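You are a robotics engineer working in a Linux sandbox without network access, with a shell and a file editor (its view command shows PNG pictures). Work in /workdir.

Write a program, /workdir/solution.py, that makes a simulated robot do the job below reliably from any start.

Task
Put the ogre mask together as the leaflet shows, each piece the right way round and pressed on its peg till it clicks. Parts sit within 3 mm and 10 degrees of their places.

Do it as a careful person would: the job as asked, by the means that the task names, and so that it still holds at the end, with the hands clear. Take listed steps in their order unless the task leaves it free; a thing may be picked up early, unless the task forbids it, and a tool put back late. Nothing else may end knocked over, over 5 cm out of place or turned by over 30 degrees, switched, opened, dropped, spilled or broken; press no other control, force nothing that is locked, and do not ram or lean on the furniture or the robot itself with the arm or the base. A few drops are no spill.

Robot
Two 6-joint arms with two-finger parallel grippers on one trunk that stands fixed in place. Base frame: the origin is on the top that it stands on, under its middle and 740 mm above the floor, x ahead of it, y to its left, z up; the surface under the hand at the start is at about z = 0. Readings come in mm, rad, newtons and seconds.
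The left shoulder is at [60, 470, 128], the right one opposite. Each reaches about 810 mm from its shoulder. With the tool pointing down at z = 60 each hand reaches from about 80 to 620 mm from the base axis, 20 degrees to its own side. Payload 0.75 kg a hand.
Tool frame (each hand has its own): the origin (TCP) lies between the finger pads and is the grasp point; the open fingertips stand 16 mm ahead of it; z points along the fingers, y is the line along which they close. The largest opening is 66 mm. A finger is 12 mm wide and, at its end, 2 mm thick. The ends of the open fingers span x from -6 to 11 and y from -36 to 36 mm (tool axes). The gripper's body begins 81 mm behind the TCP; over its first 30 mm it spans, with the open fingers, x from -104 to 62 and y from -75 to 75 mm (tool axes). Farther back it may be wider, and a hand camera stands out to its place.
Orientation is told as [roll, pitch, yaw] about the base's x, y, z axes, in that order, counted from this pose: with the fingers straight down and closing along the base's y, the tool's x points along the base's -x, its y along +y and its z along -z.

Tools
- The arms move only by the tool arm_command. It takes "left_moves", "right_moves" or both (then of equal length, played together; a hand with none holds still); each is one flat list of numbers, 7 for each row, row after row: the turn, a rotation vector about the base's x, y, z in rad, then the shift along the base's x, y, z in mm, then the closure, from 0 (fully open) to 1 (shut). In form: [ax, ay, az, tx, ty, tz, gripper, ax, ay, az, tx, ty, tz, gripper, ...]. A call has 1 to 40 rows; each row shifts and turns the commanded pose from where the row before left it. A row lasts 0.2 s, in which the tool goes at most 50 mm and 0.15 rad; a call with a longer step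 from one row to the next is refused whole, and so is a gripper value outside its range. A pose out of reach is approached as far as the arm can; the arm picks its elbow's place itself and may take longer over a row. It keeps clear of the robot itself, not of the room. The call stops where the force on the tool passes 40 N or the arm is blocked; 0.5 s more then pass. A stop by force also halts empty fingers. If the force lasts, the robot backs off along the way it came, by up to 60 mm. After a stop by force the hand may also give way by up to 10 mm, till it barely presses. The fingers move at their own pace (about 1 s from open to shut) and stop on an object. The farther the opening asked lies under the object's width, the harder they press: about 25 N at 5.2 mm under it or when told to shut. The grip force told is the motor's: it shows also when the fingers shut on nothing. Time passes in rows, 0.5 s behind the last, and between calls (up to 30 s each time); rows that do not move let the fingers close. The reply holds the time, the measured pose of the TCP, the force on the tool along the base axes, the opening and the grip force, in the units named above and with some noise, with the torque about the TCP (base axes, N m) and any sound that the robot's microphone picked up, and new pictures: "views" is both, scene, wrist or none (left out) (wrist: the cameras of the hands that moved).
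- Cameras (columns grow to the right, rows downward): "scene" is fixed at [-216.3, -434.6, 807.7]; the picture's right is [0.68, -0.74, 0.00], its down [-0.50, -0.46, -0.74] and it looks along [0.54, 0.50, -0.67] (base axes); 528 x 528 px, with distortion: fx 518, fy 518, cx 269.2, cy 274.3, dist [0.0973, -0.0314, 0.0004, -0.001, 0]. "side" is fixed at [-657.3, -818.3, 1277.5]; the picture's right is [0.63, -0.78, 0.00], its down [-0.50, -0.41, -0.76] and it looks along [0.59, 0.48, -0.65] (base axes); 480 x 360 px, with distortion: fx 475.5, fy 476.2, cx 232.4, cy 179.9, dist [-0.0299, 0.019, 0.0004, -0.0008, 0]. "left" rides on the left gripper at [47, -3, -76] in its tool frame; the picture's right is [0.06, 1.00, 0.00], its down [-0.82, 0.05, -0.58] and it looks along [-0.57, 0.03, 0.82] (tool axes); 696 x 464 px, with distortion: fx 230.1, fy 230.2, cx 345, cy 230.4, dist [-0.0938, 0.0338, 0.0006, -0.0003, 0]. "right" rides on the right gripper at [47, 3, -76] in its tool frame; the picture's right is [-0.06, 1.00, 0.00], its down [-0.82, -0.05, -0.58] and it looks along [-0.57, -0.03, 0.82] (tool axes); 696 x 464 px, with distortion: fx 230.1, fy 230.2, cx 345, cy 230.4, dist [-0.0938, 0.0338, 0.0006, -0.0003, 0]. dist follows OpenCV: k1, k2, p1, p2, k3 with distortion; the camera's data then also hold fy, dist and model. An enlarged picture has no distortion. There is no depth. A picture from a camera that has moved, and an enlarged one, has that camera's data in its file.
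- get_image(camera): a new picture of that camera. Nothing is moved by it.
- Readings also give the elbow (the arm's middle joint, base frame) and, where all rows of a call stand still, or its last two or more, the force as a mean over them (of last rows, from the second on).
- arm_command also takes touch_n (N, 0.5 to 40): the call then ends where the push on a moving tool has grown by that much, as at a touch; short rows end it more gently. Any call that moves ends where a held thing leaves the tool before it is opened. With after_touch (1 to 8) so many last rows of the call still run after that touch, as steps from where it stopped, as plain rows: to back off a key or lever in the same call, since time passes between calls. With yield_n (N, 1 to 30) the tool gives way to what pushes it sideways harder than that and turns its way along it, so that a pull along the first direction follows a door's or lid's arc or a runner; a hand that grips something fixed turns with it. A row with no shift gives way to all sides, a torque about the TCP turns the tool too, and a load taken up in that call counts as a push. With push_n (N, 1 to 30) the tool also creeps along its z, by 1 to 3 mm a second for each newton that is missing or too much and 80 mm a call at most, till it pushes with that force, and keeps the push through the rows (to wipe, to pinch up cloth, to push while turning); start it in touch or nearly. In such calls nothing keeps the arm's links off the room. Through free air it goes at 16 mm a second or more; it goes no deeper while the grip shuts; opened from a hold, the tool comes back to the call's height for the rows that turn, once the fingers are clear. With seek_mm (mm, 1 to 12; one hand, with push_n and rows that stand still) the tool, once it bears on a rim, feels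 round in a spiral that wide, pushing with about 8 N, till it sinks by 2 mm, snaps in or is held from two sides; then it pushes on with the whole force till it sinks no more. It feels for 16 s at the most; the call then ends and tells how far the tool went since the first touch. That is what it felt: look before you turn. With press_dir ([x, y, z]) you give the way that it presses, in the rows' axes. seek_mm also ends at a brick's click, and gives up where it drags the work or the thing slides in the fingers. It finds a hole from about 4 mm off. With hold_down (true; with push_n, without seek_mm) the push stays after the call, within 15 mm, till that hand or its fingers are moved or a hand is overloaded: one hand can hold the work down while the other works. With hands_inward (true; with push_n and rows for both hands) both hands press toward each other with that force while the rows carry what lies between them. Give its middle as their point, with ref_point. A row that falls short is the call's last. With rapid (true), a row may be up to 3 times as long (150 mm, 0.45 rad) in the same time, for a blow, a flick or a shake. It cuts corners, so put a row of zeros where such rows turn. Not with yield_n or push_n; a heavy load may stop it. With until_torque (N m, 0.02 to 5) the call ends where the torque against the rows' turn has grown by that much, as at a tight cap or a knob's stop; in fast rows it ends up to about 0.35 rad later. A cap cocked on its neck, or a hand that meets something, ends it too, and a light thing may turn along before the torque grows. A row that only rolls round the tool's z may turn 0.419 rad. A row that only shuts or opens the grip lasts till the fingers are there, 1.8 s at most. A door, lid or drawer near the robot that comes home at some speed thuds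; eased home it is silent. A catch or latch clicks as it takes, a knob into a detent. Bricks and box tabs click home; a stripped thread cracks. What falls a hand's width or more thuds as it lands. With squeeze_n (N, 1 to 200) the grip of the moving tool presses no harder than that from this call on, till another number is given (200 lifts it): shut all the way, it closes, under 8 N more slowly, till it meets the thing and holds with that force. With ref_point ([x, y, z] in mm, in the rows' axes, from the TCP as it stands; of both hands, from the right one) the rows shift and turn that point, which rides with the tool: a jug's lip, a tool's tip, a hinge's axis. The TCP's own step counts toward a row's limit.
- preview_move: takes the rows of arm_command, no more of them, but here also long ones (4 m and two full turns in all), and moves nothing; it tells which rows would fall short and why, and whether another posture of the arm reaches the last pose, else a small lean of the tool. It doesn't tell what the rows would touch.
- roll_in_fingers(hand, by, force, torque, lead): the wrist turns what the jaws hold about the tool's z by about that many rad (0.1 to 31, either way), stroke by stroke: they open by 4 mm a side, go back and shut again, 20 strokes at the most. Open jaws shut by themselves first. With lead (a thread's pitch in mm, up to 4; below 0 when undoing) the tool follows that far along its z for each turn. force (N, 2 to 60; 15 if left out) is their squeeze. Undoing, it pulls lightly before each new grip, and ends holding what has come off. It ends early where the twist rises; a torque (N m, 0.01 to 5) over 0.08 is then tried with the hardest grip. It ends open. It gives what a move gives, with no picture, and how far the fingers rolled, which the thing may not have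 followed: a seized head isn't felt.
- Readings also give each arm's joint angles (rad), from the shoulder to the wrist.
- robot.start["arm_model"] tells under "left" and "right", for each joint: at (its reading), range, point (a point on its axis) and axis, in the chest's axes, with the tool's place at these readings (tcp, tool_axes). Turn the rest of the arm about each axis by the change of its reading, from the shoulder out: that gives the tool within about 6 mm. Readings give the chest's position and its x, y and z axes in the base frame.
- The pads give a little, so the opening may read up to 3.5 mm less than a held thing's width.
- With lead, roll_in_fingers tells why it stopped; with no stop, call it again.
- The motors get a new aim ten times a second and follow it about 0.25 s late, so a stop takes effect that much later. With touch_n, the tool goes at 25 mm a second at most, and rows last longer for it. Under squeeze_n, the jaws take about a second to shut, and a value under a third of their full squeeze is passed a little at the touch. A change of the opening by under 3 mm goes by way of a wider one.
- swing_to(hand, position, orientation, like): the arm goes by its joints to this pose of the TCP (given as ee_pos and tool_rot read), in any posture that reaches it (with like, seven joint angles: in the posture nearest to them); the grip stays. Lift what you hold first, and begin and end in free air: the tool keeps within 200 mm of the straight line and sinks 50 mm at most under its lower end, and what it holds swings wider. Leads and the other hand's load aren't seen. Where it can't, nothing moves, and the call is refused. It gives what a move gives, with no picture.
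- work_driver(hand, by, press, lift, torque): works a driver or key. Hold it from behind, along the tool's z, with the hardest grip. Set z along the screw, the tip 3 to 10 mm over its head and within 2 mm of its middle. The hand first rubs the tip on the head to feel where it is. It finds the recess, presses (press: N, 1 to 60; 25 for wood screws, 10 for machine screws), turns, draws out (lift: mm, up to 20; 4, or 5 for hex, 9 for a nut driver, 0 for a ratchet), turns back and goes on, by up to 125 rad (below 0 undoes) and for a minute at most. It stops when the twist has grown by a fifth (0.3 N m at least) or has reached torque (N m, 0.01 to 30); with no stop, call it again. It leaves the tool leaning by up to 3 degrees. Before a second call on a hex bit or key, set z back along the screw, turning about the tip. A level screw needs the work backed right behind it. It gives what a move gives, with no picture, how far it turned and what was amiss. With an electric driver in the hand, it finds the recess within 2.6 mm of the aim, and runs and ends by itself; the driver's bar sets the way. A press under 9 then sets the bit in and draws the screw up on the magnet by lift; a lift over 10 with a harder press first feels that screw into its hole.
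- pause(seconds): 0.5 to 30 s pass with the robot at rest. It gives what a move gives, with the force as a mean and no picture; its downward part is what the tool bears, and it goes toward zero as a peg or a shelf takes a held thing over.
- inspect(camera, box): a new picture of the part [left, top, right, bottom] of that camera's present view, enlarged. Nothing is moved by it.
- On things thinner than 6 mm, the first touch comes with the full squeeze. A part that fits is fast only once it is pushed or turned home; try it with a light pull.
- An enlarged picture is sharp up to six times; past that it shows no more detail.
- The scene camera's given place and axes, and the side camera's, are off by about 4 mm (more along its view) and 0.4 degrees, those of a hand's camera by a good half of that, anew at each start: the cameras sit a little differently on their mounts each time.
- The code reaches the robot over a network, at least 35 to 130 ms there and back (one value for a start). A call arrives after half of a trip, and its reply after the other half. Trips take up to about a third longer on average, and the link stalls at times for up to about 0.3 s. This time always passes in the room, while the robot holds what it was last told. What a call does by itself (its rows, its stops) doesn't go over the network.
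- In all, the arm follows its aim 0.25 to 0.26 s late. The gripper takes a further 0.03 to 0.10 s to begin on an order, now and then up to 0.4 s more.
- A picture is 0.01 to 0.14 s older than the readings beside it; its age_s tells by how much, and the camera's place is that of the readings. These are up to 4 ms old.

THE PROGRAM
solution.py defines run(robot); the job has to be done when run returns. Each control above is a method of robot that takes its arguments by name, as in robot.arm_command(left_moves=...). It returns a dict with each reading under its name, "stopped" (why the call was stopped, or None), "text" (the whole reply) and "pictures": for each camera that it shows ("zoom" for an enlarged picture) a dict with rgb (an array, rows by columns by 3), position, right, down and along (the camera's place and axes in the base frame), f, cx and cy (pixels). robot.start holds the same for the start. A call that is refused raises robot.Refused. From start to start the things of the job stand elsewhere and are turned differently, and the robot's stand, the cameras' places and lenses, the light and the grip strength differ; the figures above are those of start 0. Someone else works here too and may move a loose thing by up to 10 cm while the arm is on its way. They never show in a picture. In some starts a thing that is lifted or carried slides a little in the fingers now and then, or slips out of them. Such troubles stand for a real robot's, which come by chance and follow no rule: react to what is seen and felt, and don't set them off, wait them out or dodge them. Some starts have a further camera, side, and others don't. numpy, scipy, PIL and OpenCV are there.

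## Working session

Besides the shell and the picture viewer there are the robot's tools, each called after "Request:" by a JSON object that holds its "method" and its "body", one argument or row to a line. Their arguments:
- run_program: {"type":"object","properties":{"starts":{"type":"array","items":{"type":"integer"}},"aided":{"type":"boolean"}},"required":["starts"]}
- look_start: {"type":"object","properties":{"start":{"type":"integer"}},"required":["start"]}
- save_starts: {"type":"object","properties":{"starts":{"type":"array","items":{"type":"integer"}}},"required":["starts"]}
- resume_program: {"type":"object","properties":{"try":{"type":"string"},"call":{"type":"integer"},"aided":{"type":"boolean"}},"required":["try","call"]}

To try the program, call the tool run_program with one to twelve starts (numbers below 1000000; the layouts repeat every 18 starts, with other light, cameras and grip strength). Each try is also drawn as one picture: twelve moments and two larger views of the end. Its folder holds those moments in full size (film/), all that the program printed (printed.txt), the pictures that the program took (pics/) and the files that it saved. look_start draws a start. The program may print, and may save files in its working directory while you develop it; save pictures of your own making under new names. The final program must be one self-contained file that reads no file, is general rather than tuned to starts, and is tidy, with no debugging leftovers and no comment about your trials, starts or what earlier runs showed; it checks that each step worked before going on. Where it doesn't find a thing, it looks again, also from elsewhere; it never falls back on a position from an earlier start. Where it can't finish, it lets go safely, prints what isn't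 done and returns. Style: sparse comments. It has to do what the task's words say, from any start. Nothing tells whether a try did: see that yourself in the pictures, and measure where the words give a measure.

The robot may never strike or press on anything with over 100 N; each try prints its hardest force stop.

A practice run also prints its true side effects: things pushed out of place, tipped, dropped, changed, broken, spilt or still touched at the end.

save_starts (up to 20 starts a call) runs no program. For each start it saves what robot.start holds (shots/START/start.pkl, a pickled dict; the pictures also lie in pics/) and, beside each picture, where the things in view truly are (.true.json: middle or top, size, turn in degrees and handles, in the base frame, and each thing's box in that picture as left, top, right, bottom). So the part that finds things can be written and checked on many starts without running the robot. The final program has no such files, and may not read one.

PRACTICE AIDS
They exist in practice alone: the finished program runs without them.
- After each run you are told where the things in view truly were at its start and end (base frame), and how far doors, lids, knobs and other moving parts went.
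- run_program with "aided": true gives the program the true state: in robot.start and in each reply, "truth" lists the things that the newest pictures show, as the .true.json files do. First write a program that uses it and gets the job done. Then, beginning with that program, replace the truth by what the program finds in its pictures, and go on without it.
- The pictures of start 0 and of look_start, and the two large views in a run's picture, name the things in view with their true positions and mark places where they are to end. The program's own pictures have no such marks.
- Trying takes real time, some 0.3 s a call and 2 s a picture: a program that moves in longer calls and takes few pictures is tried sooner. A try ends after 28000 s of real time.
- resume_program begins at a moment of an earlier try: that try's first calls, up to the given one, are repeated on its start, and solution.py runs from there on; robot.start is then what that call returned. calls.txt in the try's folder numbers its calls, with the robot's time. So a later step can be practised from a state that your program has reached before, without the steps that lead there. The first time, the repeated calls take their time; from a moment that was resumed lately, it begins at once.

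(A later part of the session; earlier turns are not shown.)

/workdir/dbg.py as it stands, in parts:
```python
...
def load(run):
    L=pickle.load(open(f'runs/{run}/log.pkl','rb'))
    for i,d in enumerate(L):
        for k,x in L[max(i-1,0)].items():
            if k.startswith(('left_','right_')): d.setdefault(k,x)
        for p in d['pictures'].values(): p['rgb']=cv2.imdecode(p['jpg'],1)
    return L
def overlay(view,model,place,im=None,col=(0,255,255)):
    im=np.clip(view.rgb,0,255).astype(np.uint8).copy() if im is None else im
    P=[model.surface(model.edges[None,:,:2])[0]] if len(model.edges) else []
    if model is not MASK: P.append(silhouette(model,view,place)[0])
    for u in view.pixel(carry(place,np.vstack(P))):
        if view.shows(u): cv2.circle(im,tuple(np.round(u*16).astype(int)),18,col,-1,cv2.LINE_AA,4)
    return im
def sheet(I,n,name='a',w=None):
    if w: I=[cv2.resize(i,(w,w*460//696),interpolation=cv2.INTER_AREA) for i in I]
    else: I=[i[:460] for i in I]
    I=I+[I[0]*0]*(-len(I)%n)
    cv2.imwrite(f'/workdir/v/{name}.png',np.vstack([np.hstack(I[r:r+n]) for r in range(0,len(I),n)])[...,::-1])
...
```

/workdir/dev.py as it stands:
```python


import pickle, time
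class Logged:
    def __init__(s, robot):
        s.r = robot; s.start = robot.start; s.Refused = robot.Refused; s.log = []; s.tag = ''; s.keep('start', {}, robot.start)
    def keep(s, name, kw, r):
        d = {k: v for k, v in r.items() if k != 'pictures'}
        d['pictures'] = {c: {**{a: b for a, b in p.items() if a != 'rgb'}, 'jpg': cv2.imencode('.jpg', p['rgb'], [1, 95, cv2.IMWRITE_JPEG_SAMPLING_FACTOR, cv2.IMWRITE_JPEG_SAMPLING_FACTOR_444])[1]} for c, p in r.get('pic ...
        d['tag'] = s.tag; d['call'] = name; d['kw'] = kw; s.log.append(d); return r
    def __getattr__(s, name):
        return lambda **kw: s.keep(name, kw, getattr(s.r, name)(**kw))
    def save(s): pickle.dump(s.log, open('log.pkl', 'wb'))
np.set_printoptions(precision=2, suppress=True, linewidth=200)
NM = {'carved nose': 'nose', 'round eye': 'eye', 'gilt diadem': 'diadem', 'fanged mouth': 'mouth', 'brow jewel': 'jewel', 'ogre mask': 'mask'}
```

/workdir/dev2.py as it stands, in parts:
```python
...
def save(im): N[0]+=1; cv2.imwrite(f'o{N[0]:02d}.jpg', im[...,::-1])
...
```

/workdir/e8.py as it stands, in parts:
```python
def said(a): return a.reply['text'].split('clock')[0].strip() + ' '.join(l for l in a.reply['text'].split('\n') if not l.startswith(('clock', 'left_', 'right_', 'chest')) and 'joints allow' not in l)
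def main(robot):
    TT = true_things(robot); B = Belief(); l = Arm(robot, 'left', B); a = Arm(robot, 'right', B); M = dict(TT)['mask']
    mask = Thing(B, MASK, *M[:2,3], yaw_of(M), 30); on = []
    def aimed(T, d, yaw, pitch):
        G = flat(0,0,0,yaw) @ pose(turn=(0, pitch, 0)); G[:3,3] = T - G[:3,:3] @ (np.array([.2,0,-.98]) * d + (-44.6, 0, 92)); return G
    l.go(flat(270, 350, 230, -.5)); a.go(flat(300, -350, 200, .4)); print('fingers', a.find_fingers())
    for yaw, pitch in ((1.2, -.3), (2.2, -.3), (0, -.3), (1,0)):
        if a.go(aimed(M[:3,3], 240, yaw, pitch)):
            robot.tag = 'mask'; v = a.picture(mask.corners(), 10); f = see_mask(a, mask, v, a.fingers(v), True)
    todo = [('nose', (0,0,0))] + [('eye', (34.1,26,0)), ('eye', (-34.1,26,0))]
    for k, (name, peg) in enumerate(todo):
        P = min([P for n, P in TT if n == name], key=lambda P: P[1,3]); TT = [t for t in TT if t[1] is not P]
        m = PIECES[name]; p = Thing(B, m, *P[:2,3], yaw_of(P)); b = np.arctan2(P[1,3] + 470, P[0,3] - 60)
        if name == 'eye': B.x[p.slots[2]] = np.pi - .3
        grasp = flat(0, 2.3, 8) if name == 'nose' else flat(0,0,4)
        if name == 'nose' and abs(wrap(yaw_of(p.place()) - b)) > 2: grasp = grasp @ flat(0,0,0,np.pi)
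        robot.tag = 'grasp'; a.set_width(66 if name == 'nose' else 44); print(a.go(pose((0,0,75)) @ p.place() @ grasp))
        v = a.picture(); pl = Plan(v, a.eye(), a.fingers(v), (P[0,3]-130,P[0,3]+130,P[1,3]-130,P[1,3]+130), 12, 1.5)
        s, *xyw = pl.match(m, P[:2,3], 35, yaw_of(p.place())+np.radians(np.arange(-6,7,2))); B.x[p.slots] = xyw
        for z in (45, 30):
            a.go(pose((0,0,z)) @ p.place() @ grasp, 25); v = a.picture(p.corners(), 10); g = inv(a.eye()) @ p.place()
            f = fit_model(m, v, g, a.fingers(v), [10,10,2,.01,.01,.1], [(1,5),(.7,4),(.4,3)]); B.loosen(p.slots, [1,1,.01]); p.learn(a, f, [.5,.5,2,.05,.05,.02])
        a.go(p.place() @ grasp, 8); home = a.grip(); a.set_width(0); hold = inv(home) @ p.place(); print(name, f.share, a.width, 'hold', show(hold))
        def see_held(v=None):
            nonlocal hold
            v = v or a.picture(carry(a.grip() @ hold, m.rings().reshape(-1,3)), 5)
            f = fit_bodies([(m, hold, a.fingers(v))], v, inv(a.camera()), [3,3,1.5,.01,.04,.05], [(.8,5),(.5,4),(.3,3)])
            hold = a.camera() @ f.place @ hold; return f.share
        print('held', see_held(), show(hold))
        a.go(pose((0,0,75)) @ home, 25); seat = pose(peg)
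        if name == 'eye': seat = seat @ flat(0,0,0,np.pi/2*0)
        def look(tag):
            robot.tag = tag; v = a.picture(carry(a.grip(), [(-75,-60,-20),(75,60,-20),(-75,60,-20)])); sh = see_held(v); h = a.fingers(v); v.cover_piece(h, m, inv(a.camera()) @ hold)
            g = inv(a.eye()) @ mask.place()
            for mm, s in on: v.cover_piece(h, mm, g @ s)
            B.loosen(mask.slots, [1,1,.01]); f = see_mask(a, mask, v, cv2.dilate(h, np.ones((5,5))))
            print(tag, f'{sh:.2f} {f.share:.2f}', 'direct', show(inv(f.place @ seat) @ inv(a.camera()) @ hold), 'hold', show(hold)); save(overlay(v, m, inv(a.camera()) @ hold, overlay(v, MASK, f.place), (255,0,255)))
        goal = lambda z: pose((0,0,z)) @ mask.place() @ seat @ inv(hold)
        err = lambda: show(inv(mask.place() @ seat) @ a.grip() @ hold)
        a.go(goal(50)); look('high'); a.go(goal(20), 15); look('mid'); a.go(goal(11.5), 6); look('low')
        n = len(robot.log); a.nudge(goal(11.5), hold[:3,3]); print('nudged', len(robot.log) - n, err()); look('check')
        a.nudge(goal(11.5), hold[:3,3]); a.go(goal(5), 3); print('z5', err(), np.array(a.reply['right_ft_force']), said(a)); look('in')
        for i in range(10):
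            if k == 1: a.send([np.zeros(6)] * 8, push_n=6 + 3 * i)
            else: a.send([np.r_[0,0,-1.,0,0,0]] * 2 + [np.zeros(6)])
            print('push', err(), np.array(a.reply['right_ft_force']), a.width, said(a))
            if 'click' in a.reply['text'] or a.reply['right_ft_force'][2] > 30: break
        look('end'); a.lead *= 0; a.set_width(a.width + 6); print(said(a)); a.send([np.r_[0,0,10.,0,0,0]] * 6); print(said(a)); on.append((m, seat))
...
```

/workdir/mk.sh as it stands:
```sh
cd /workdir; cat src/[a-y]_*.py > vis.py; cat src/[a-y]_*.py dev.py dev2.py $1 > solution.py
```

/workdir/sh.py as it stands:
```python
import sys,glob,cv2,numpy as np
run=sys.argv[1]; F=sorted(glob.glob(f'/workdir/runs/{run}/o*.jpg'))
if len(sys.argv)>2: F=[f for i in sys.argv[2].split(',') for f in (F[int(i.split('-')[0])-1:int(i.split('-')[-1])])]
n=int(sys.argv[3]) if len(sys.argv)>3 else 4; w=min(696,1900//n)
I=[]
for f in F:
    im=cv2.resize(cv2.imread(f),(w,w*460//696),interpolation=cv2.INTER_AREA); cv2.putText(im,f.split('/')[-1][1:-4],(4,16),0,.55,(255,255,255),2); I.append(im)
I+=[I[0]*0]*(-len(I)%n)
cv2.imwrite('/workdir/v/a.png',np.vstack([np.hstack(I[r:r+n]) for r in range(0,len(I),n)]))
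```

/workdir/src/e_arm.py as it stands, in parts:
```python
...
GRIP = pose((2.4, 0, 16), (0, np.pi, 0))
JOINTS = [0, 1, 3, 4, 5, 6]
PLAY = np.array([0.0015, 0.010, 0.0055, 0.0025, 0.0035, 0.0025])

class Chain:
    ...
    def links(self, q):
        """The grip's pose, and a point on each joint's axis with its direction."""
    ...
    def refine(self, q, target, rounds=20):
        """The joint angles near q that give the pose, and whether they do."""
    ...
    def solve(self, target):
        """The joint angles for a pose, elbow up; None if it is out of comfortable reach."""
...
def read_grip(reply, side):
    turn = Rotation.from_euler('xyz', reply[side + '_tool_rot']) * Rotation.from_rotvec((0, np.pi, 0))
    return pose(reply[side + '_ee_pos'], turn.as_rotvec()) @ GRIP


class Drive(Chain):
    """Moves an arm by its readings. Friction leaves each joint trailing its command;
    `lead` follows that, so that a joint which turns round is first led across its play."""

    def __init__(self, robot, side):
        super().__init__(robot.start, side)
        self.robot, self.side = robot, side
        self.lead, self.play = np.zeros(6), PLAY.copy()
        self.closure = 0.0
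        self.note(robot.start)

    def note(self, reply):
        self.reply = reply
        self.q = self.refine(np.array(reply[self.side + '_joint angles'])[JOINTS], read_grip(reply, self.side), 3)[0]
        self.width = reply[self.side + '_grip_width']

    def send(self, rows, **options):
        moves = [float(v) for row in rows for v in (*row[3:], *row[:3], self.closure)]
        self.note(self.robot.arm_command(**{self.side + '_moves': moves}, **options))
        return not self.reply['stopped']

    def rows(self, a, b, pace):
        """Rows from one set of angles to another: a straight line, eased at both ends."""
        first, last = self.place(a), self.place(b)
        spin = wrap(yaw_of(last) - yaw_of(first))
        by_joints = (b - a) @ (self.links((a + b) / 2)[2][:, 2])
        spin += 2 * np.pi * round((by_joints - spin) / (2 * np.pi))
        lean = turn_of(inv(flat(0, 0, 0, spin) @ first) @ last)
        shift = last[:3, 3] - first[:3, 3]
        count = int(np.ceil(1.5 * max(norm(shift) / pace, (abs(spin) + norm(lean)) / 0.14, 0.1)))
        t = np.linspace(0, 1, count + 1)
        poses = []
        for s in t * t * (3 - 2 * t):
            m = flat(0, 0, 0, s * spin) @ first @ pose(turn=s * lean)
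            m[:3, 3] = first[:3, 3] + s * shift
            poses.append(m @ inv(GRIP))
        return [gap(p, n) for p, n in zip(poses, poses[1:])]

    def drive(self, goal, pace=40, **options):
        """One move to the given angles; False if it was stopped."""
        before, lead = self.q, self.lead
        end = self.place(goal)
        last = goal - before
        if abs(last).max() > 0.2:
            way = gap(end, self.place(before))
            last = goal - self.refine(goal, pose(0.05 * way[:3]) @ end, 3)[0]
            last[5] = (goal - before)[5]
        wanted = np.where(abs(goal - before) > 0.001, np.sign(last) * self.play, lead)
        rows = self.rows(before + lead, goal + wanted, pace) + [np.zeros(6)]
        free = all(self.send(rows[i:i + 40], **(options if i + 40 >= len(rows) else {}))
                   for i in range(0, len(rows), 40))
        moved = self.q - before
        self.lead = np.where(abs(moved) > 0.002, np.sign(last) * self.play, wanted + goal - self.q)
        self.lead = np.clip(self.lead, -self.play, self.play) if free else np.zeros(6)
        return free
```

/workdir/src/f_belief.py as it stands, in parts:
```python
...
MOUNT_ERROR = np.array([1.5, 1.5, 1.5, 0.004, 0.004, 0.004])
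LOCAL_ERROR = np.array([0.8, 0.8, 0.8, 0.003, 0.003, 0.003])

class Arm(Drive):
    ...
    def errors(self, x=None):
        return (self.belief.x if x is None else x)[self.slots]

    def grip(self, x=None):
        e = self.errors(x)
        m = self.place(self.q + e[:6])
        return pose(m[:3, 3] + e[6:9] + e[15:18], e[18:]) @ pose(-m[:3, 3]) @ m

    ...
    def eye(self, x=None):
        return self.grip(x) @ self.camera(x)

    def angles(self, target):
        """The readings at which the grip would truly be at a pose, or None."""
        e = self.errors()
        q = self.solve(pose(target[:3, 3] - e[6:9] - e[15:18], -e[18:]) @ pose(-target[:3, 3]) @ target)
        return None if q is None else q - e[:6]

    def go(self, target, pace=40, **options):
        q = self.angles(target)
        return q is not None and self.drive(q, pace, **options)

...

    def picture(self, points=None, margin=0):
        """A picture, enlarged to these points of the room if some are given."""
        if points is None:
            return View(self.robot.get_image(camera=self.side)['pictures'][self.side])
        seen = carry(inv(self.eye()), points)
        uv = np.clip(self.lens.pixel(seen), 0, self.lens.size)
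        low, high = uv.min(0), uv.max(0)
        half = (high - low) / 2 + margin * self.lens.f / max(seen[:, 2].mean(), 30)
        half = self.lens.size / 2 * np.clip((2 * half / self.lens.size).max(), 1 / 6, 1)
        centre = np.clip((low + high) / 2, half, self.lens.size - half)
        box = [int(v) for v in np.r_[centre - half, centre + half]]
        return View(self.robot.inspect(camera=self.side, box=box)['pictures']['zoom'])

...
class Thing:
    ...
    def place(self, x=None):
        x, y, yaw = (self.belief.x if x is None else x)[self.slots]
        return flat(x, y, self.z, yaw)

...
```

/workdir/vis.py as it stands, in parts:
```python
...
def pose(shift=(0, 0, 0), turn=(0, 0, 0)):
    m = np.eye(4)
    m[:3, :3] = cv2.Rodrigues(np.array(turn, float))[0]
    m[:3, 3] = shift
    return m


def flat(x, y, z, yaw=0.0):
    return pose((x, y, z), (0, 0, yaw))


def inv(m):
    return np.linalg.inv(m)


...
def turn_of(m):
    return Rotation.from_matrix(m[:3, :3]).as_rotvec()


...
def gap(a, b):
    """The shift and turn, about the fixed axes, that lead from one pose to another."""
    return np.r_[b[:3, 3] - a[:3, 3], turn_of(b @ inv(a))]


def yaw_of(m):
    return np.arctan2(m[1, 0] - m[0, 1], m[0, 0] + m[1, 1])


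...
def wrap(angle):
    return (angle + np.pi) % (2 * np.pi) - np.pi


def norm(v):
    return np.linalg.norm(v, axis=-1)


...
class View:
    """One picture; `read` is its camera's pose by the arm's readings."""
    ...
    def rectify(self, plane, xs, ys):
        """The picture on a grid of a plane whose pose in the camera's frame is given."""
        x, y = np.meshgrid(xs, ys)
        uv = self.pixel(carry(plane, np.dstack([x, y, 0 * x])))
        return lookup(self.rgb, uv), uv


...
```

View /workdir/v/a.png

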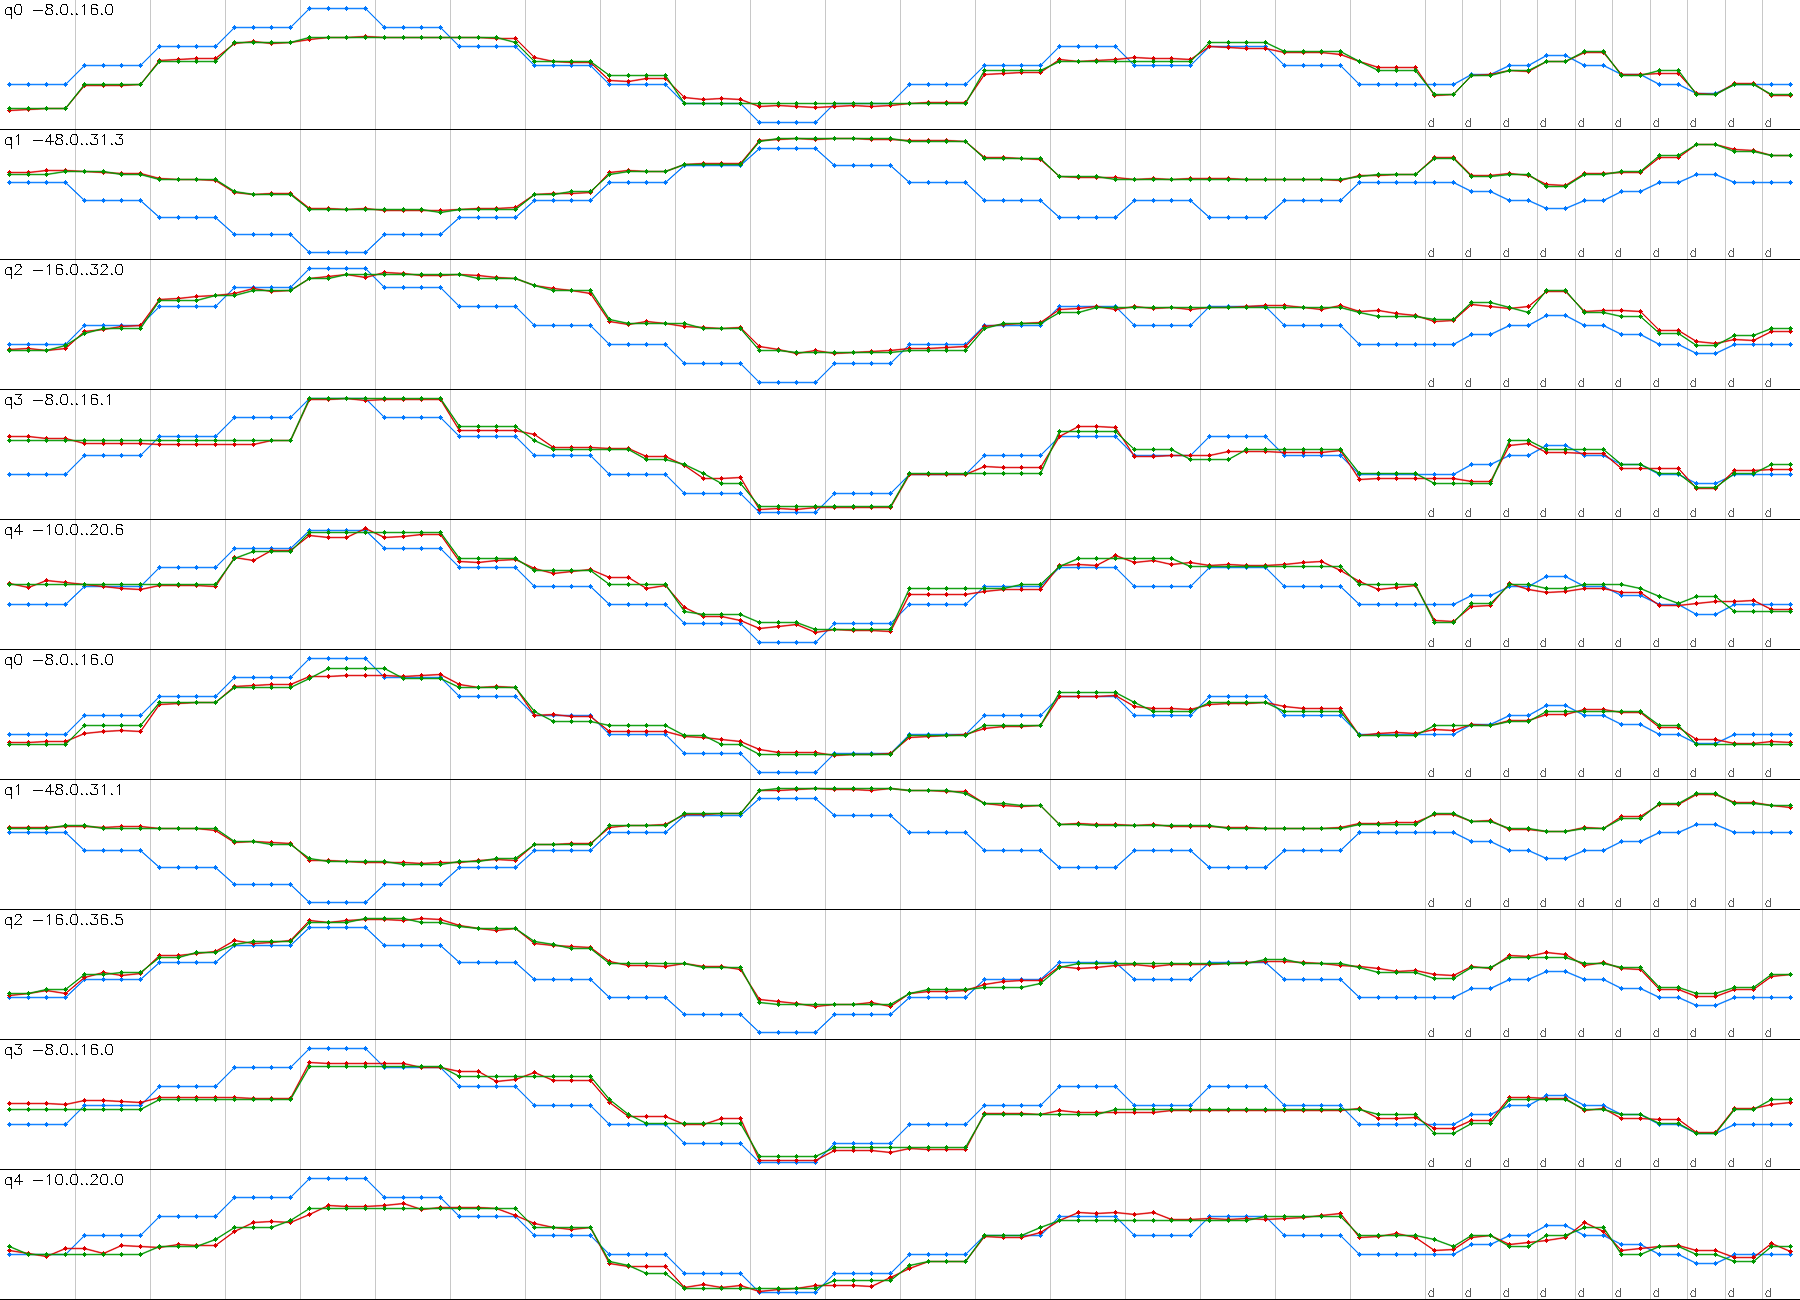

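```bash
cd /workdir && python3 - <<'E'
s=open('src/e_arm.py').read()
s=s[:s.index('class Drive(Chain):')]
s=s.replace("PLAY = np.array([0.0015, 0.010, 0.0055, 0.0025, 0.0035, 0.0025])","""PLAY = np.array([0.002, 0.011, 0.006, 0.001, 0.0015, 0.0015])
SAG = np.array([0, -0.013, -0.007, 0, -0.002, 0])""")
s+='''class Drive(Chain):
    """Moves an arm by its readings. A joint comes to rest short of its `aim` by its
    sag and by the play that friction leaves it, so both are added to every command."""

    def __init__(self, robot, side):
        super().__init__(robot.start, side)
        self.robot, self.side = robot, side
        self.closure, self.sag = 0.0, SAG.copy()
        self.note(robot.start)
        self.aim = self.q + SAG

    def note(self, reply):
        self.reply = reply
        self.q = self.refine(np.array(reply[self.side + '_joint angles'])[JOINTS], read_grip(reply, self.side), 3)[0]
        self.width = reply[self.side + '_grip_width']

    def send(self, aims, **options):
        """Commands one row for each set of angles; False if the move was cut short."""
        for first in range(0, len(aims), 40):
            poses = [self.place(q) @ inv(GRIP) for q in [self.aim, *aims[first:first + 40]]]
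            rows = [gap(a, b) for a, b in zip(poses, poses[1:])]
            moves = [float(v) for row in rows for v in (*row[3:], *row[:3], self.closure)]
            self.note(self.robot.arm_command(**{self.side + '_moves': moves}, **options))
            if self.reply['stopped'] or 'out of reach' in self.reply['text']:
                self.aim, self.sag = self.q, SAG.copy()
                return False
            self.aim = aims[first:first + 40][-1]
        return True

    def line(self, goal, pace):
        """The angles along a straight line to the goal, eased at both ends."""
        first, last = self.place(self.q), self.place(goal)
        spin = wrap(yaw_of(last) - yaw_of(first))
        by_joints = (goal - self.q) @ self.links((self.q + goal) / 2)[2][:, 2]
        spin += 2 * np.pi * round((by_joints - spin) / (2 * np.pi))
        lean = turn_of(inv(flat(0, 0, 0, spin) @ first) @ last)
        shift = last[:3, 3] - first[:3, 3]
        count = int(np.ceil(1.5 * max(norm(shift) / pace, (abs(spin) + norm(lean)) / 0.13, 0.1)))
        t = np.linspace(0, 1, count + 1)[1:]
        path = [self.q]
        for s in t * t * (3 - 2 * t):
            m = flat(0, 0, 0, s * spin) @ first @ pose(turn=s * lean)
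            m[:3, 3] = first[:3, 3] + s * shift
            path.append(self.refine(path[-1], m)[0])
        return np.array(path)

    def follow(self, aims, slack, trust, **options):
        """Sends the aims, and learns the sag of the joints that moved."""
        before = self.q
        if not self.send([*aims, aims[-1]], **options):
            return False
        self.sag += trust * (abs(self.q - before) > 0.002) * (self.aim - self.q - slack - self.sag)
        return True

    def drive(self, goal, pace=40):
        path = self.line(goal, pace)
        slack = self.aim - self.q - self.sag
        for change in np.diff(path, axis=0):
            slack = np.clip(slack + change, -PLAY, PLAY)
        leads = np.linspace(self.aim - self.q, self.sag + slack, len(path))
        return self.follow((path + leads)[1:], slack, 0.5)

    def step(self, change, rows=1):
        """A short move of the joints. One that stuck last time is led further."""
        slack, way = self.aim - self.q - self.sag, np.sign(change)
        slack = np.where(way, way * np.maximum(way * slack, PLAY), np.clip(slack, -PLAY - 0.002, PLAY + 0.002))
        aims = np.linspace(self.q, self.q + change, rows + 1)[1:] + self.sag + slack
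        return self.follow(aims, way * PLAY, 0.4 * abs(way))
'''
open('src/e_arm.py','w').write(s)
s=open('src/f_belief.py').read()
a=s.index('    def go(self'); b=s.index('    def picture(self')
s=s[:a]+'''    def go(self, target, pace=40):
        q = self.angles(target)
        return q is not None and self.drive(q, pace)

    def slope(self, point):
        """How a point of the room that rides with the grip shifts and turns with each joint."""
        _, points, axes = self.links(self.q + self.errors()[:6])
        return np.hstack([np.cross(axes, point - points), axes])

    def correct(self, error, point, fine):
        """Takes out a small error at a point. The stickier joints stay still where they can,
        at the price of a slight lean."""
        weights = np.array([1, 1, 1, 15, 15, 60])
        slope, free = self.slope(point) * weights, np.ones(6, bool)
        least = [(1, 0.04 if fine else 0.01), (0, 0.015 if fine else 0.005), (2, 0.002), (3, 0.0012), (4, 0.0012), (5, 0.005)]
        change = np.linalg.solve(slope.T, error * weights)
        for joint, limit in least:
            if abs(change[joint]) < limit:
                free[joint], change[joint] = False, 0
                change[free] = np.linalg.lstsq(slope[free].T, error * weights, rcond=None)[0]
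        return self.step(change, 1 + int(norm(error[:3]) / 5))

    def descend(self, target, point=(0, 0, 0), within=0.5, level=1.0):
        """Comes down on a pose in short steps, keeping a point of the grip over its place."""
        for _ in range(30):
            now = self.grip() @ pose(point)
            error = gap(now, target @ pose(point))
            height, off = -error[2], norm(error[:2])
            if abs(height) < level and off < within and abs(error[5]) < 0.015:
                return True
            if abs(height) < level or (height > 0 and off > 2 * within + 0.4 * height):
                error[2] = 0
            elif height > 3:
                error[2] = -max(0.6 * height, 3)
            if not self.correct(error, now[:3, 3], abs(height) < 8):
                break
        return False

    def bear_down(self, point, force):
        """Adds about so many newtons straight down at a point."""
        aim = self.aim - force * self.slope(point)[:, 2] / STIFFNESS
        return self.send([aim, aim])

    def set_width(self, width):
        self.closure = float(np.clip(1 - width / 66, 0, 1))
        self.send([self.aim])

'''+s[b:]
s=s.replace("LOCAL_ERROR = ","STIFFNESS = np.array([200, 500, 420, 40, 70, 20]) * 1000.0\nLOCAL_ERROR = ",1)
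open('src/f_belief.py','w').write(s)
s=open('e8.py').read()
s=s.replace("todo = [('nose', (0,0,0))] + [('eye', (34.1,26,0)), ('eye', (-34.1,26,0))]","todo = [('nose', (0,0,0)), ('eye', (34.1,26,0)), ('eyebrow', (-36,57,0))]")
s=s.replace("key=lambda P: P[1,3])","key=lambda P: P[1,3] + 500 * (norm(P[:2,3]) < 120))")
s=s.replace("if name == 'nose' and abs","if name != 'eye' and abs")
s=s.replace("for z in (45, 30):\n            a.go(pose((0,0,z)) @ p.place() @ grasp, 25);","for z in (50, 30):\n            a.go(pose((0,0,z)) @ p.place() @ grasp, 25);")
s=s.replace("a.go(p.place() @ grasp, 8); home","n = len(robot.log); print('down', a.descend(p.place() @ grasp, within=1.0), len(robot.log) - n); home")
a=s.index("        a.go(goal(50))")
s=s[:a]+'''        a.go(goal(50)); look('high'); a.go(goal(25), 15); look('mid')
        def down(z, **kw): n = len(robot.log); ok = a.descend(goal(z), hold[:3,3], **kw); print('down', z, ok, len(robot.log) - n, err())
        down(13, within=1); look('low'); down(10); 
        for i in range(3):
            now = a.grip() @ hold; e = gap(now, mask.place() @ seat); e[2] = -2; a.correct(e, now[:3,3], True); print('in', err(), np.array(a.reply['right_ft_force']), said(a))
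        look('in')
        for i in range(14):
            a.bear_down((a.grip() @ hold)[:3,3], 3)
            print('push', err(), np.array(a.reply['right_ft_force']), a.width, said(a))
            if 'click' in a.reply['text'] or a.reply['stopped']: break
        look('end'); a.aim = a.aim; a.step(np.zeros(6)); a.set_width(a.width + 6); print(said(a)); a.go(pose((0,0,60)) @ a.grip(), 15); print(said(a)); on.append((m, seat))
        v = a.picture(); save(overlay(v, m, inv(a.eye()) @ mask.place() @ seat))
'''
open('e11.py','w').write(s)
E
bash mk.sh e11.py; python3 -c "import solution"
```

```text
(no output)
```

Request:
{"method": "run_program", "body": {
  "starts": [1],
  "aided": true
}}

```text
start 1: the program ran to its end; ended at 202 s after 162 calls; force stops 0; side effects: none; picture: runs/017_start1/film.png
truly, at the start (base frame, mm): ogre mask middle [280.0, -110.0, 19.0], turned -99.0 degrees; carved nose middle [319.0, 33.0, 15.0], turned -90.0 degrees; round eye middle [95.0, 5.0, 10.0], turned -67.0 degrees; round eye middle [111.0, 86.0, 10.0], turned -141.0 degrees; gilt diadem middle [445.0, 58.0, 12.0], turned 45.0 degrees; eyebrow middle [153.0, 35.0, 8.0], turned -86.0 degrees; eyebrow middle [209.0, 116.0, 8.0], turned -169.0 degrees; fanged mouth middle [275.0, 257.0, 8.0], turned -25.0 degrees; moustache middle [93.0, 269.0, 8.0], turned -149.0 degrees; ear ornament middle [393.0, 174.0, 10.0], turned -107.0 degrees; ear ornament middle [316.0, 167.0, 10.0], turned 41.0 degrees; brow jewel middle [369.0, 312.0, 8.0], turned 42.0 degrees; leaflet middle [583.0, -159.0, 133.0], turned -99.0 degrees
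truly, at the end (base frame, mm): ogre mask middle [277.0, -113.0, 19.0], turned -100.0 degrees; carved nose middle [278.0, -114.0, 45.0], turned -100.0 degrees; round eye middle [95.0, 5.0, 10.0], turned -67.0 degrees; round eye middle [295.0, -151.0, 40.0], turned -42.0 degrees; gilt diadem middle [445.0, 58.0, 12.0], turned 45.0 degrees; eyebrow middle [338.0, -88.0, 38.0], turned -101.0 degrees; eyebrow middle [209.0, 116.0, 8.0], turned -169.0 degrees; fanged mouth middle [275.0, 257.0, 8.0], turned -25.0 degrees; moustache middle [93.0, 269.0, 8.0], turned -149.0 degrees; ear ornament middle [393.0, 174.0, 10.0], turned -107.0 degrees; ear ornament middle [316.0, 167.0, 10.0], turned 41.0 degrees; brow jewel middle [369.0, 312.0, 8.0], turned 42.0 degrees; leaflet middle [583.0, -159.0, 133.0], turned -99.0 degrees; desk fan speed dial middle [539.0, 679.0, 202.0], turned to 0.0 degrees (shut 0.0, open 120.0)
truly, parts that move: desk fan speed dial turns from 0 (shut) to 120 (open) degrees: 0 at the start, 0 to 0 on the way, 0 at the end
82] [ 0.67  1.35 -0.47] [ 3.8  5.8 15.2] 28.4 
push [ 1.28 -0.61  0.72] [ 0.67  1.35 -0.47] [ 1.1  1.6 13.9] 28.4 
push [ 1.45 -0.68  0.62] [ 0.73  1.24 -0.41] [ 3.2  3.5 15.8] 28.4 
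push [ 1.45 -0.67  0.52] [ 0.73  1.24 -0.41] [ 4.9  6.6 17.9] 28.4 
push [ 1.27 -0.81  0.32] [ 0.73  1.24 -0.29] [ 2.2  3.  14.9] 28.4 
push [ 1.37 -0.8   0.32] [ 0.73  1.24 -0.29] [ 6.2  8.4 17.2] 28.4 
push [ 2.13 -0.69 -1.39] [ 0.68  1.07 -0.29] [ 1.9  2.6 17.4] 28.4 
end 0.88 0.93 direct [ 0.32  0.12 -0.27] [0.65 0.76 0.16] hold [-0.57  0.05 -4.19] [0.57 0.33 0.26]


True
down True 6
eyebrow 0.8657938330542464 15.0 hold [-0.07 -0.37 -4.13] [  0.05  -0.13 179.92]
held 0.8521482196358253 [-1.6   1.42 -5.65] [  -2.64    0.21 -179.78]
high 0.81 0.98 direct [ 1.28  0.94 51.07] [ 0.17 -0.1   0.9 ] hold [-1.6   1.32 -6.08] [  -2.89    0.25 -179.33]
mid 0.83 0.99 direct [-1.25  1.27 26.34] [-0.25 -0.11 -0.31] hold [-1.36  1.37 -6.48] [  -2.53    0.33 -179.41]
down 13 True 5 [-0.57  0.5  12.49] [0.42 1.26 0.  ]
low 0.83 1.00 direct [-0.76  0.55 11.98] [-0.03  1.   -0.02] hold [-1.14  1.38 -6.78] [  -2.09    0.4  -179.43]
down 10 True 1 [ 0.32 -0.11  9.96] [0.25 1.59 0.07]
in [-0.05  0.18  9.65] [0.36 1.65 0.06] [2.3 4.2 3.5] 
in [0.01 0.1  8.75] [0.36 1.77 0.06] [1.3 1.1 3.7] 
in [-0.05  0.5   4.5 ] [0.76 2.06 0.03] [2.3 2.6 3.4] 
in 0.86 1.00 direct [-0.17  0.29  3.74] [ 0.48  1.8  -0.14] hold [-0.99  1.35 -6.94] [  -1.7     0.46 -179.55]
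push [-0.01  0.22  3.67] [ 0.72  2.3  -0.14] [1.1 1.5 3.2] 15.0 
push [ 1.34 -0.5   1.58] [ 0.61  2.24 -0.14] [-2.1 -2.7  2.5] 15.0 
push [ 1.43 -0.5   0.29] [ 0.62  2.01 -0.25] [-1.3 -1.5  4.5] 15.0 heard: snap
push [ 1.43 -0.5   0.19] [ 0.62  2.01 -0.25] [3.4 4.9 6.6] 15.0 
push [ 1.43 -0.5   0.19] [ 0.62  2.01 -0.25] [1.8 0.6 7.6] 15.0 
push [ 1.28 -0.52  0.09] [ 0.62  2.13 -0.25] [ 3.9  6.  10.3] 15.0 
push [ 1.27 -0.52 -0.01] [ 0.62  2.13 -0.25] [3.6 4.  9.7] 15.0 
push [ 1.27 -0.54 -0.01] [ 0.56  2.12 -0.25] [ 2.3  3.4 11.4] 15.0 
push [ 1.25 -0.45 -0.1 ] [ 0.56  2.13 -0.25] [ 7.3  9.2 13.6] 15.0 
push [ 1.36 -0.53 -0.5 ] [ 0.56  2.12 -0.25] [ 1.6  0.8 14.6] 15.0 
push [ 1.36 -0.53 -0.7 ] [ 0.56  2.12 -0.25] [-0.9 -1.8 15.1] 15.0 
push [ 1.36 -0.53 -0.7 ] [ 0.56  2.13 -0.25] [ 2.9  4.9 16.8] 15.0 
push [ 1.36 -0.53 -0.9 ] [ 0.56  2.13 -0.25] [ 3.5  4.3 19.4] 15.0 
push [ 1.46 -0.51 -1.  ] [ 0.56  2.13 -0.25] [ 6.7  8.9 20.4] 15.0 
end 0.83 1.00 direct [-0.82  0.37 -1.2 ] [ 0.37  0.58 -0.61] hold [-0.31  1.12 -7.12] [  3.52  -0.48 179.78]
```

```bash
cd /workdir
head -62 runs/017_start1/printed.txt | cut -c1-150; python3 sh.py 017_start1 1-18 5; grep -n -i "snap" runs/017_start1/calls.txt | head -3; python3 - <<'E'
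from dbg import *
L=load('017_start1')
for d in L:
    if 'snap' in d['text']: print([k for k in d if not k.startswith(('left','right'))], d.get('heard'))
E
```

```text
fingers True
True
down True 3
nose 0.9980856713084971 51.2 hold [-0.68  2.42 -7.54] [  0.07  -0.27 179.7 ]
held 0.9745764530007712 [-0.22  2.54 -6.28] [ -0.27  -0.47 179.78]
high 0.78 1.00 direct [-2.75  0.73 53.77] [0.35 0.09 0.36] hold [-0.68  2.58 -5.54] [ -0.03  -0.46 179.79]
mid 0.75 0.97 direct [-1.11 -1.42 26.27] [-0.01  0.11  0.13] hold [-0.63  2.6  -6.11] [  0.33  -0.6  179.91]
down 13 True 3 [ 0.46  0.72 13.57] [ 0.73  0.49 -0.2 ]
low 0.75 0.96 direct [ 0.42  0.73 13.14] [ 0.79  0.54 -0.12] hold [-0.48  2.6  -6.46] [  0.42  -0.69 179.93]
down 10 True 11 [ 0.24  0.09 10.28] [0.11 0.72 0.28]
in [-0.56  0.37  8.54] [0.26 1.13 0.27] [3.3 4.7 2.1] 
in [ 0.35 -0.28  6.33] [0.27 1.13 0.26] [3.  4.  2.2] 
in [ 0.23 -0.15  3.08] [0.48 1.65 0.25] [1.9 4.1 1.7] 
in 0.70 0.97 direct [ 0.33 -0.38  3.43] [0.52 1.58 0.75] hold [-0.49  2.62 -6.04] [  -0.41    0.66 -179.56]
push [ 0.5  -0.44  3.26] [0.51 1.52 0.75] [-1.2 -2.8  0. ] 51.2 
push [ 0.5  -0.44  3.26] [0.51 1.52 0.75] [0.6 2.4 2. ] 51.2 
push [ 0.83 -0.43  2.18] [0.4  1.4  0.76] [-1.1 -4.2  0.6] 51.2 
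push [ 0.83 -0.43  1.98] [0.4  1.4  0.76] [1.1 2.4 4.3] 51.2 
push [ 1.45 -0.53  0.67] [0.4  1.4  0.58] [3.5 5.6 7.8] 51.2 heard: snap
push [ 1.54 -0.51  0.67] [0.4  1.4  0.58] [3.5 5.2 8. ] 51.2 
push [ 1.54 -0.51  0.57] [0.4  1.4  0.58] [ 5.3  9.  10.6] 51.2 
push [ 1.54 -0.51  0.57] [0.4  1.4  0.58] [ 3.5  5.8 10.9] 51.2 
push [ 1.54 -0.51  0.57] [0.4  1.4  0.58] [ 3.2  3.1 11.9] 51.2 
push [ 1.64 -0.49  0.57] [0.4  1.4  0.64] [ 3.1  3.7 11.5] 51.2 
push [ 1.64 -0.49  0.47] [0.4  1.4  0.64] [ 0.1 -0.8 14.6] 51.2 
push [ 1.64 -0.48  0.37] [0.4  1.4  0.64] [ 4.3  5.7 17.4] 51.2 
push [ 1.62 -0.53  0.38] [0.28 1.46 0.64] [ 0.3  0.7 16.4] 51.2 
push [ 1.61 -0.53  0.28] [0.28 1.46 0.64] [ 2.3  4.1 19.4] 51.2 
end 0.69 0.99 direct [0.12 0.03 0.66] [0.32 0.32 0.31] hold [-0.55  2.51 -5.76] [  2.17  -0.72 179.86]


True
down True 3
eye 1.0 28.4 hold [ 0.42 -0.14 -4.49] [ 0.08 -0.32  0.25]
held 0.9667444595956207 [-0.01 -0.09 -5.71] [ 0.19 -0.08  0.26]
high 0.97 0.99 direct [-2.1  -0.79 53.35] [-0.18  1.11 -0.24] hold [-0.29 -0.1  -5.73] [0.31 0.55 0.3 ]
mid 0.97 0.99 direct [-1.61  0.78 26.45] [ 0.2   0.5  -0.37] hold [-0.45  0.01 -5.52] [0.45 0.62 0.3 ]
down 13 True 2 [-0.77  0.13 13.53] [0.12 0.39 0.14]
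low 0.95 0.95 direct [-1.12  0.12 13.88] [0.12 0.29 0.12] hold [-0.67  0.03 -5.15] [0.5  0.68 0.28]
down 10 True 1 [ 0.07 -0.42 10.87] [0.17 0.31 0.12]
in [ 0.62 -0.87  7.98] [0.27 0.71 0.4 ] [1.8 3.2 2.6] 
in [0.5  0.04 5.47] [ 0.67  1.06 -0.19] [3.2 4.5 3. ] 
in [ 0.23 -0.13  3.07] [ 0.78  1.35 -0.2 ] [3.  5.1 2.2] 
in 0.93 0.92 direct [ 0.2  -0.22  2.64] [ 0.78  1.1  -0.18] hold [-0.48  0.01 -5.44] [0.56 0.59 0.27]
push [ 0.34 -0.47  1.91] [ 0.94  1.36 -0.18] [4.8 5.6 3.3] 28.4 
push [ 0.45 -0.45  1.81] [ 0.94  1.36 -0.18] [2.6 2.9 3.1] 28.4 
push [ 1.33 -0.65  1.01] [ 0.84  1.24 -0.3 ] [2.4 3.7 5.3] 28.4 heard: snap
push [ 1.33 -0.65  1.01] [ 0.84  1.24 -0.29] [4.8 7.1 9.6] 28.4 
push [ 1.27 -0.63  1.02] [ 0.66  1.36 -0.18] [-0.5 -0.7  7.7] 28.4 
push [ 1.27 -0.62  0.92] [ 0.66  1.35 -0.29] [-1.2 -1.4 10.4] 28.4 
push [ 1.27 -0.62  0.92] [ 0.66  1.35 -0.35] [ 0.7  2.8 11.1] 28.4 
push [ 1.28 -0.61  0.82] [ 0.67  1.35 -0.47] [ 3.8  5.8 15.2] 28.4 
push [ 1.28 -0.61  0.72] [ 0.67  1.35 -0.47] [ 1.1  1.6 13.9] 28.4 
push [ 1.45 -0.68  0.62] [ 0.73  1.24 -0.41] [ 3.2  3.5 15.8] 28.4 
push [ 1.45 -0.67  0.52] [ 0.73  1.24 -0.41] [ 4.9  6.6 17.9] 28.4 
push [ 1.27 -0.81  0.32] [ 0.73  1.24 -0.29] [ 2.2  3.  14.9] 28.4 
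push [ 1.37 -0.8   0.32] [ 0.73  1.24 -0.29] [ 6.2  8.4 17.2] 28.4 
push [ 2.13 -0.69 -1.39] [ 0.68  1.07 -0.29] [ 1.9  2.6 17.4] 28.4 
end 0.88 0.93 direct [ 0.32  0.12 -0.27] [0.65 0.76 0.16] hold [-0.57  0.05 -4.19] [0.57 0.33 0.26]


True
['stopped', 'text', 'clock', 'chest position', 'chest axes', 'heard', 'truth', 'pictures', 'tag', 'call', 'kw'] snap
['stopped', 'text', 'clock', 'chest position', 'chest axes', 'heard', 'truth', 'pictures', 'tag', 'call', 'kw'] snap
['stopped', 'text', 'clock', 'chest position', 'chest axes', 'heard', 'truth', 'pictures', 'tag', 'call', 'kw'] snap
```

View /workdir/v/a.png

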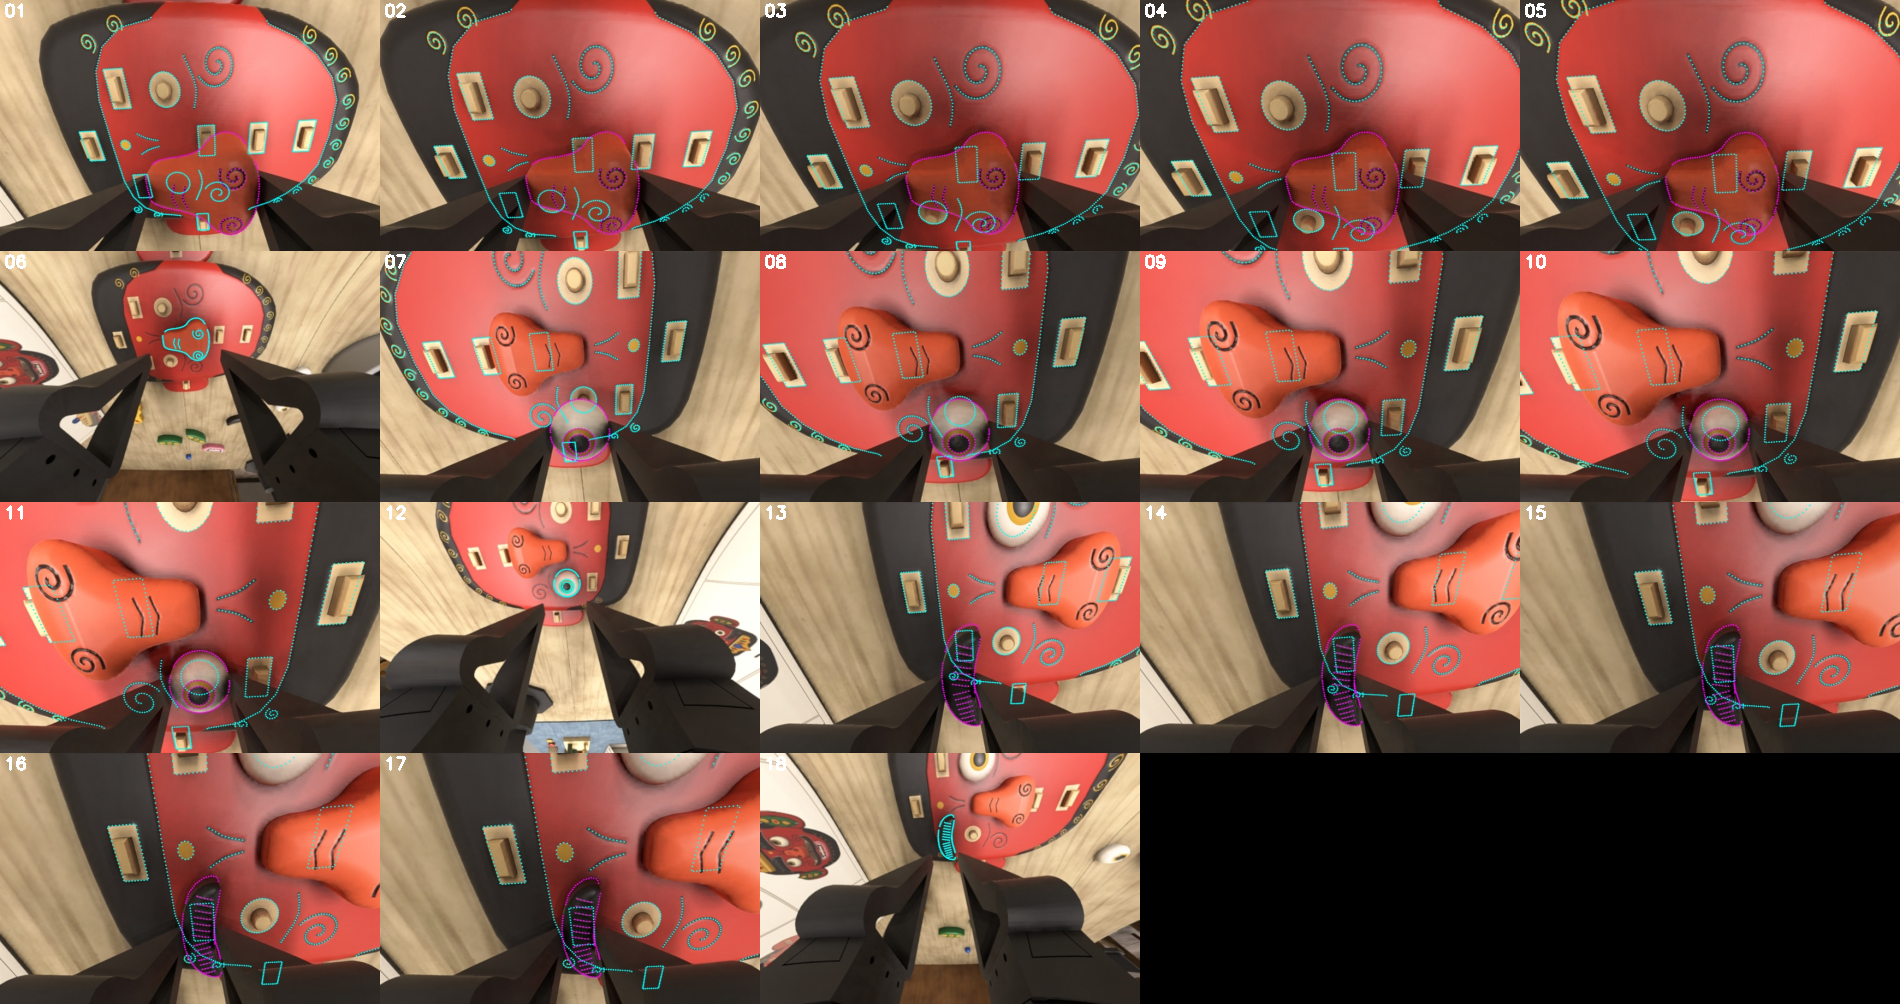

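```bash
cd /workdir && cat t4.py; python3 - <<'E'
from dbg import *
I=[];S=[]
for i in range(18):
    T={t['name']:t for f in glob.glob(f'shots/{i}/pics/*.true.json') for t in json.load(open(f))['things']}
    t=T['leaflet']; st=pickle.load(open(f'shots/{i}/start.pkl','rb')); v=View(st['pictures']['scene'])
    print(i,t['centre'],t['yaw'],t['size'],[ (k,np.round(x['centre'])) for k,x in T.items() if 'fan ' in k and 'centre' in x][:1], v.read[:3,3], round(v.f), 'side' in st['pictures'])
    P=flat(*t['centre'],np.radians(t['yaw']))@pose(turn=(np.radians(62),0,0))
    im,_=v.rectify(inv(v.read)@P,np.arange(-230,230,1.5),np.arange(160,-160,-1.5)); I.append(im.astype(np.uint8))
sheet(I,6)
E
```

```text
from dbg import *
from common import rotof
import json,glob,time
NM={'carved nose':'nose','round eye':'eye','gilt diadem':'diadem','fanged mouth':'mouth','brow jewel':'jewel'}
I=[];F=[]
for i in range(18):
    d=pickle.load(open(f'shots/{i}/start.pkl','rb')); h='left'; v=View(d['pictures'][h]); T=np.eye(4); T[:3,:3]=rotof(d[h+'_tool_rot']); T[:3,3]=d[h+'_ee_pos']
    G=inv(v.read)@T@pose((2.4,0,16),(0,np.pi,0)); hid=finger_cover(v,G,66)
    tr={(NM.get(t['name'],t['name']),*t['centre'][:2],t.get('yaw')) for f in glob.glob(f'shots/{i}/pics/*.true.json') for t in json.load(open(f))['things']}
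    t0=time.time(); pl=Plan(v,v.read,hid,(0,720,-80,450),12,2.0); s=f'{i}: '
    for n in PIECES:
        for f in find_pieces(pl,n):
            t=min([t for t in tr if t[0]==n],key=lambda t:np.hypot(t[1]-f[1],t[2]-f[2])); e=np.hypot(t[1]-f[1],t[2]-f[2])
            if e<50: s+=f'{n[:4]} {f[0]:.2f} {e:.0f}mm '+(f'{np.degrees(wrap((f[3]-np.radians(t[3]))*2*np.pi/turns_of(n))*turns_of(n)/2/np.pi):.0f}d' if turns_of(n) else '')+'| '
            elif f[0]>.35: s+=f'FALSE {n[:4]} {f[0]:.2f} {f[1]:.0f},{f[2]:.0f}| '
    print(s,round(time.time()-t0,1))
    I.append(np.clip(pl.rgb*(0.4+0.6*pl.known[...,None]),0,255).astype(np.uint8)[::-1].transpose(1,0,2)[::-1][:, :])
cv2.imwrite('v/a.png',np.vstack([np.hstack(I[r:r+6]) for r in range(0,18,6)])[...,::-1])Traceback (most recent call last):
  File "<stdin>", line 5, in <module>
KeyError: 'leaflet'
```

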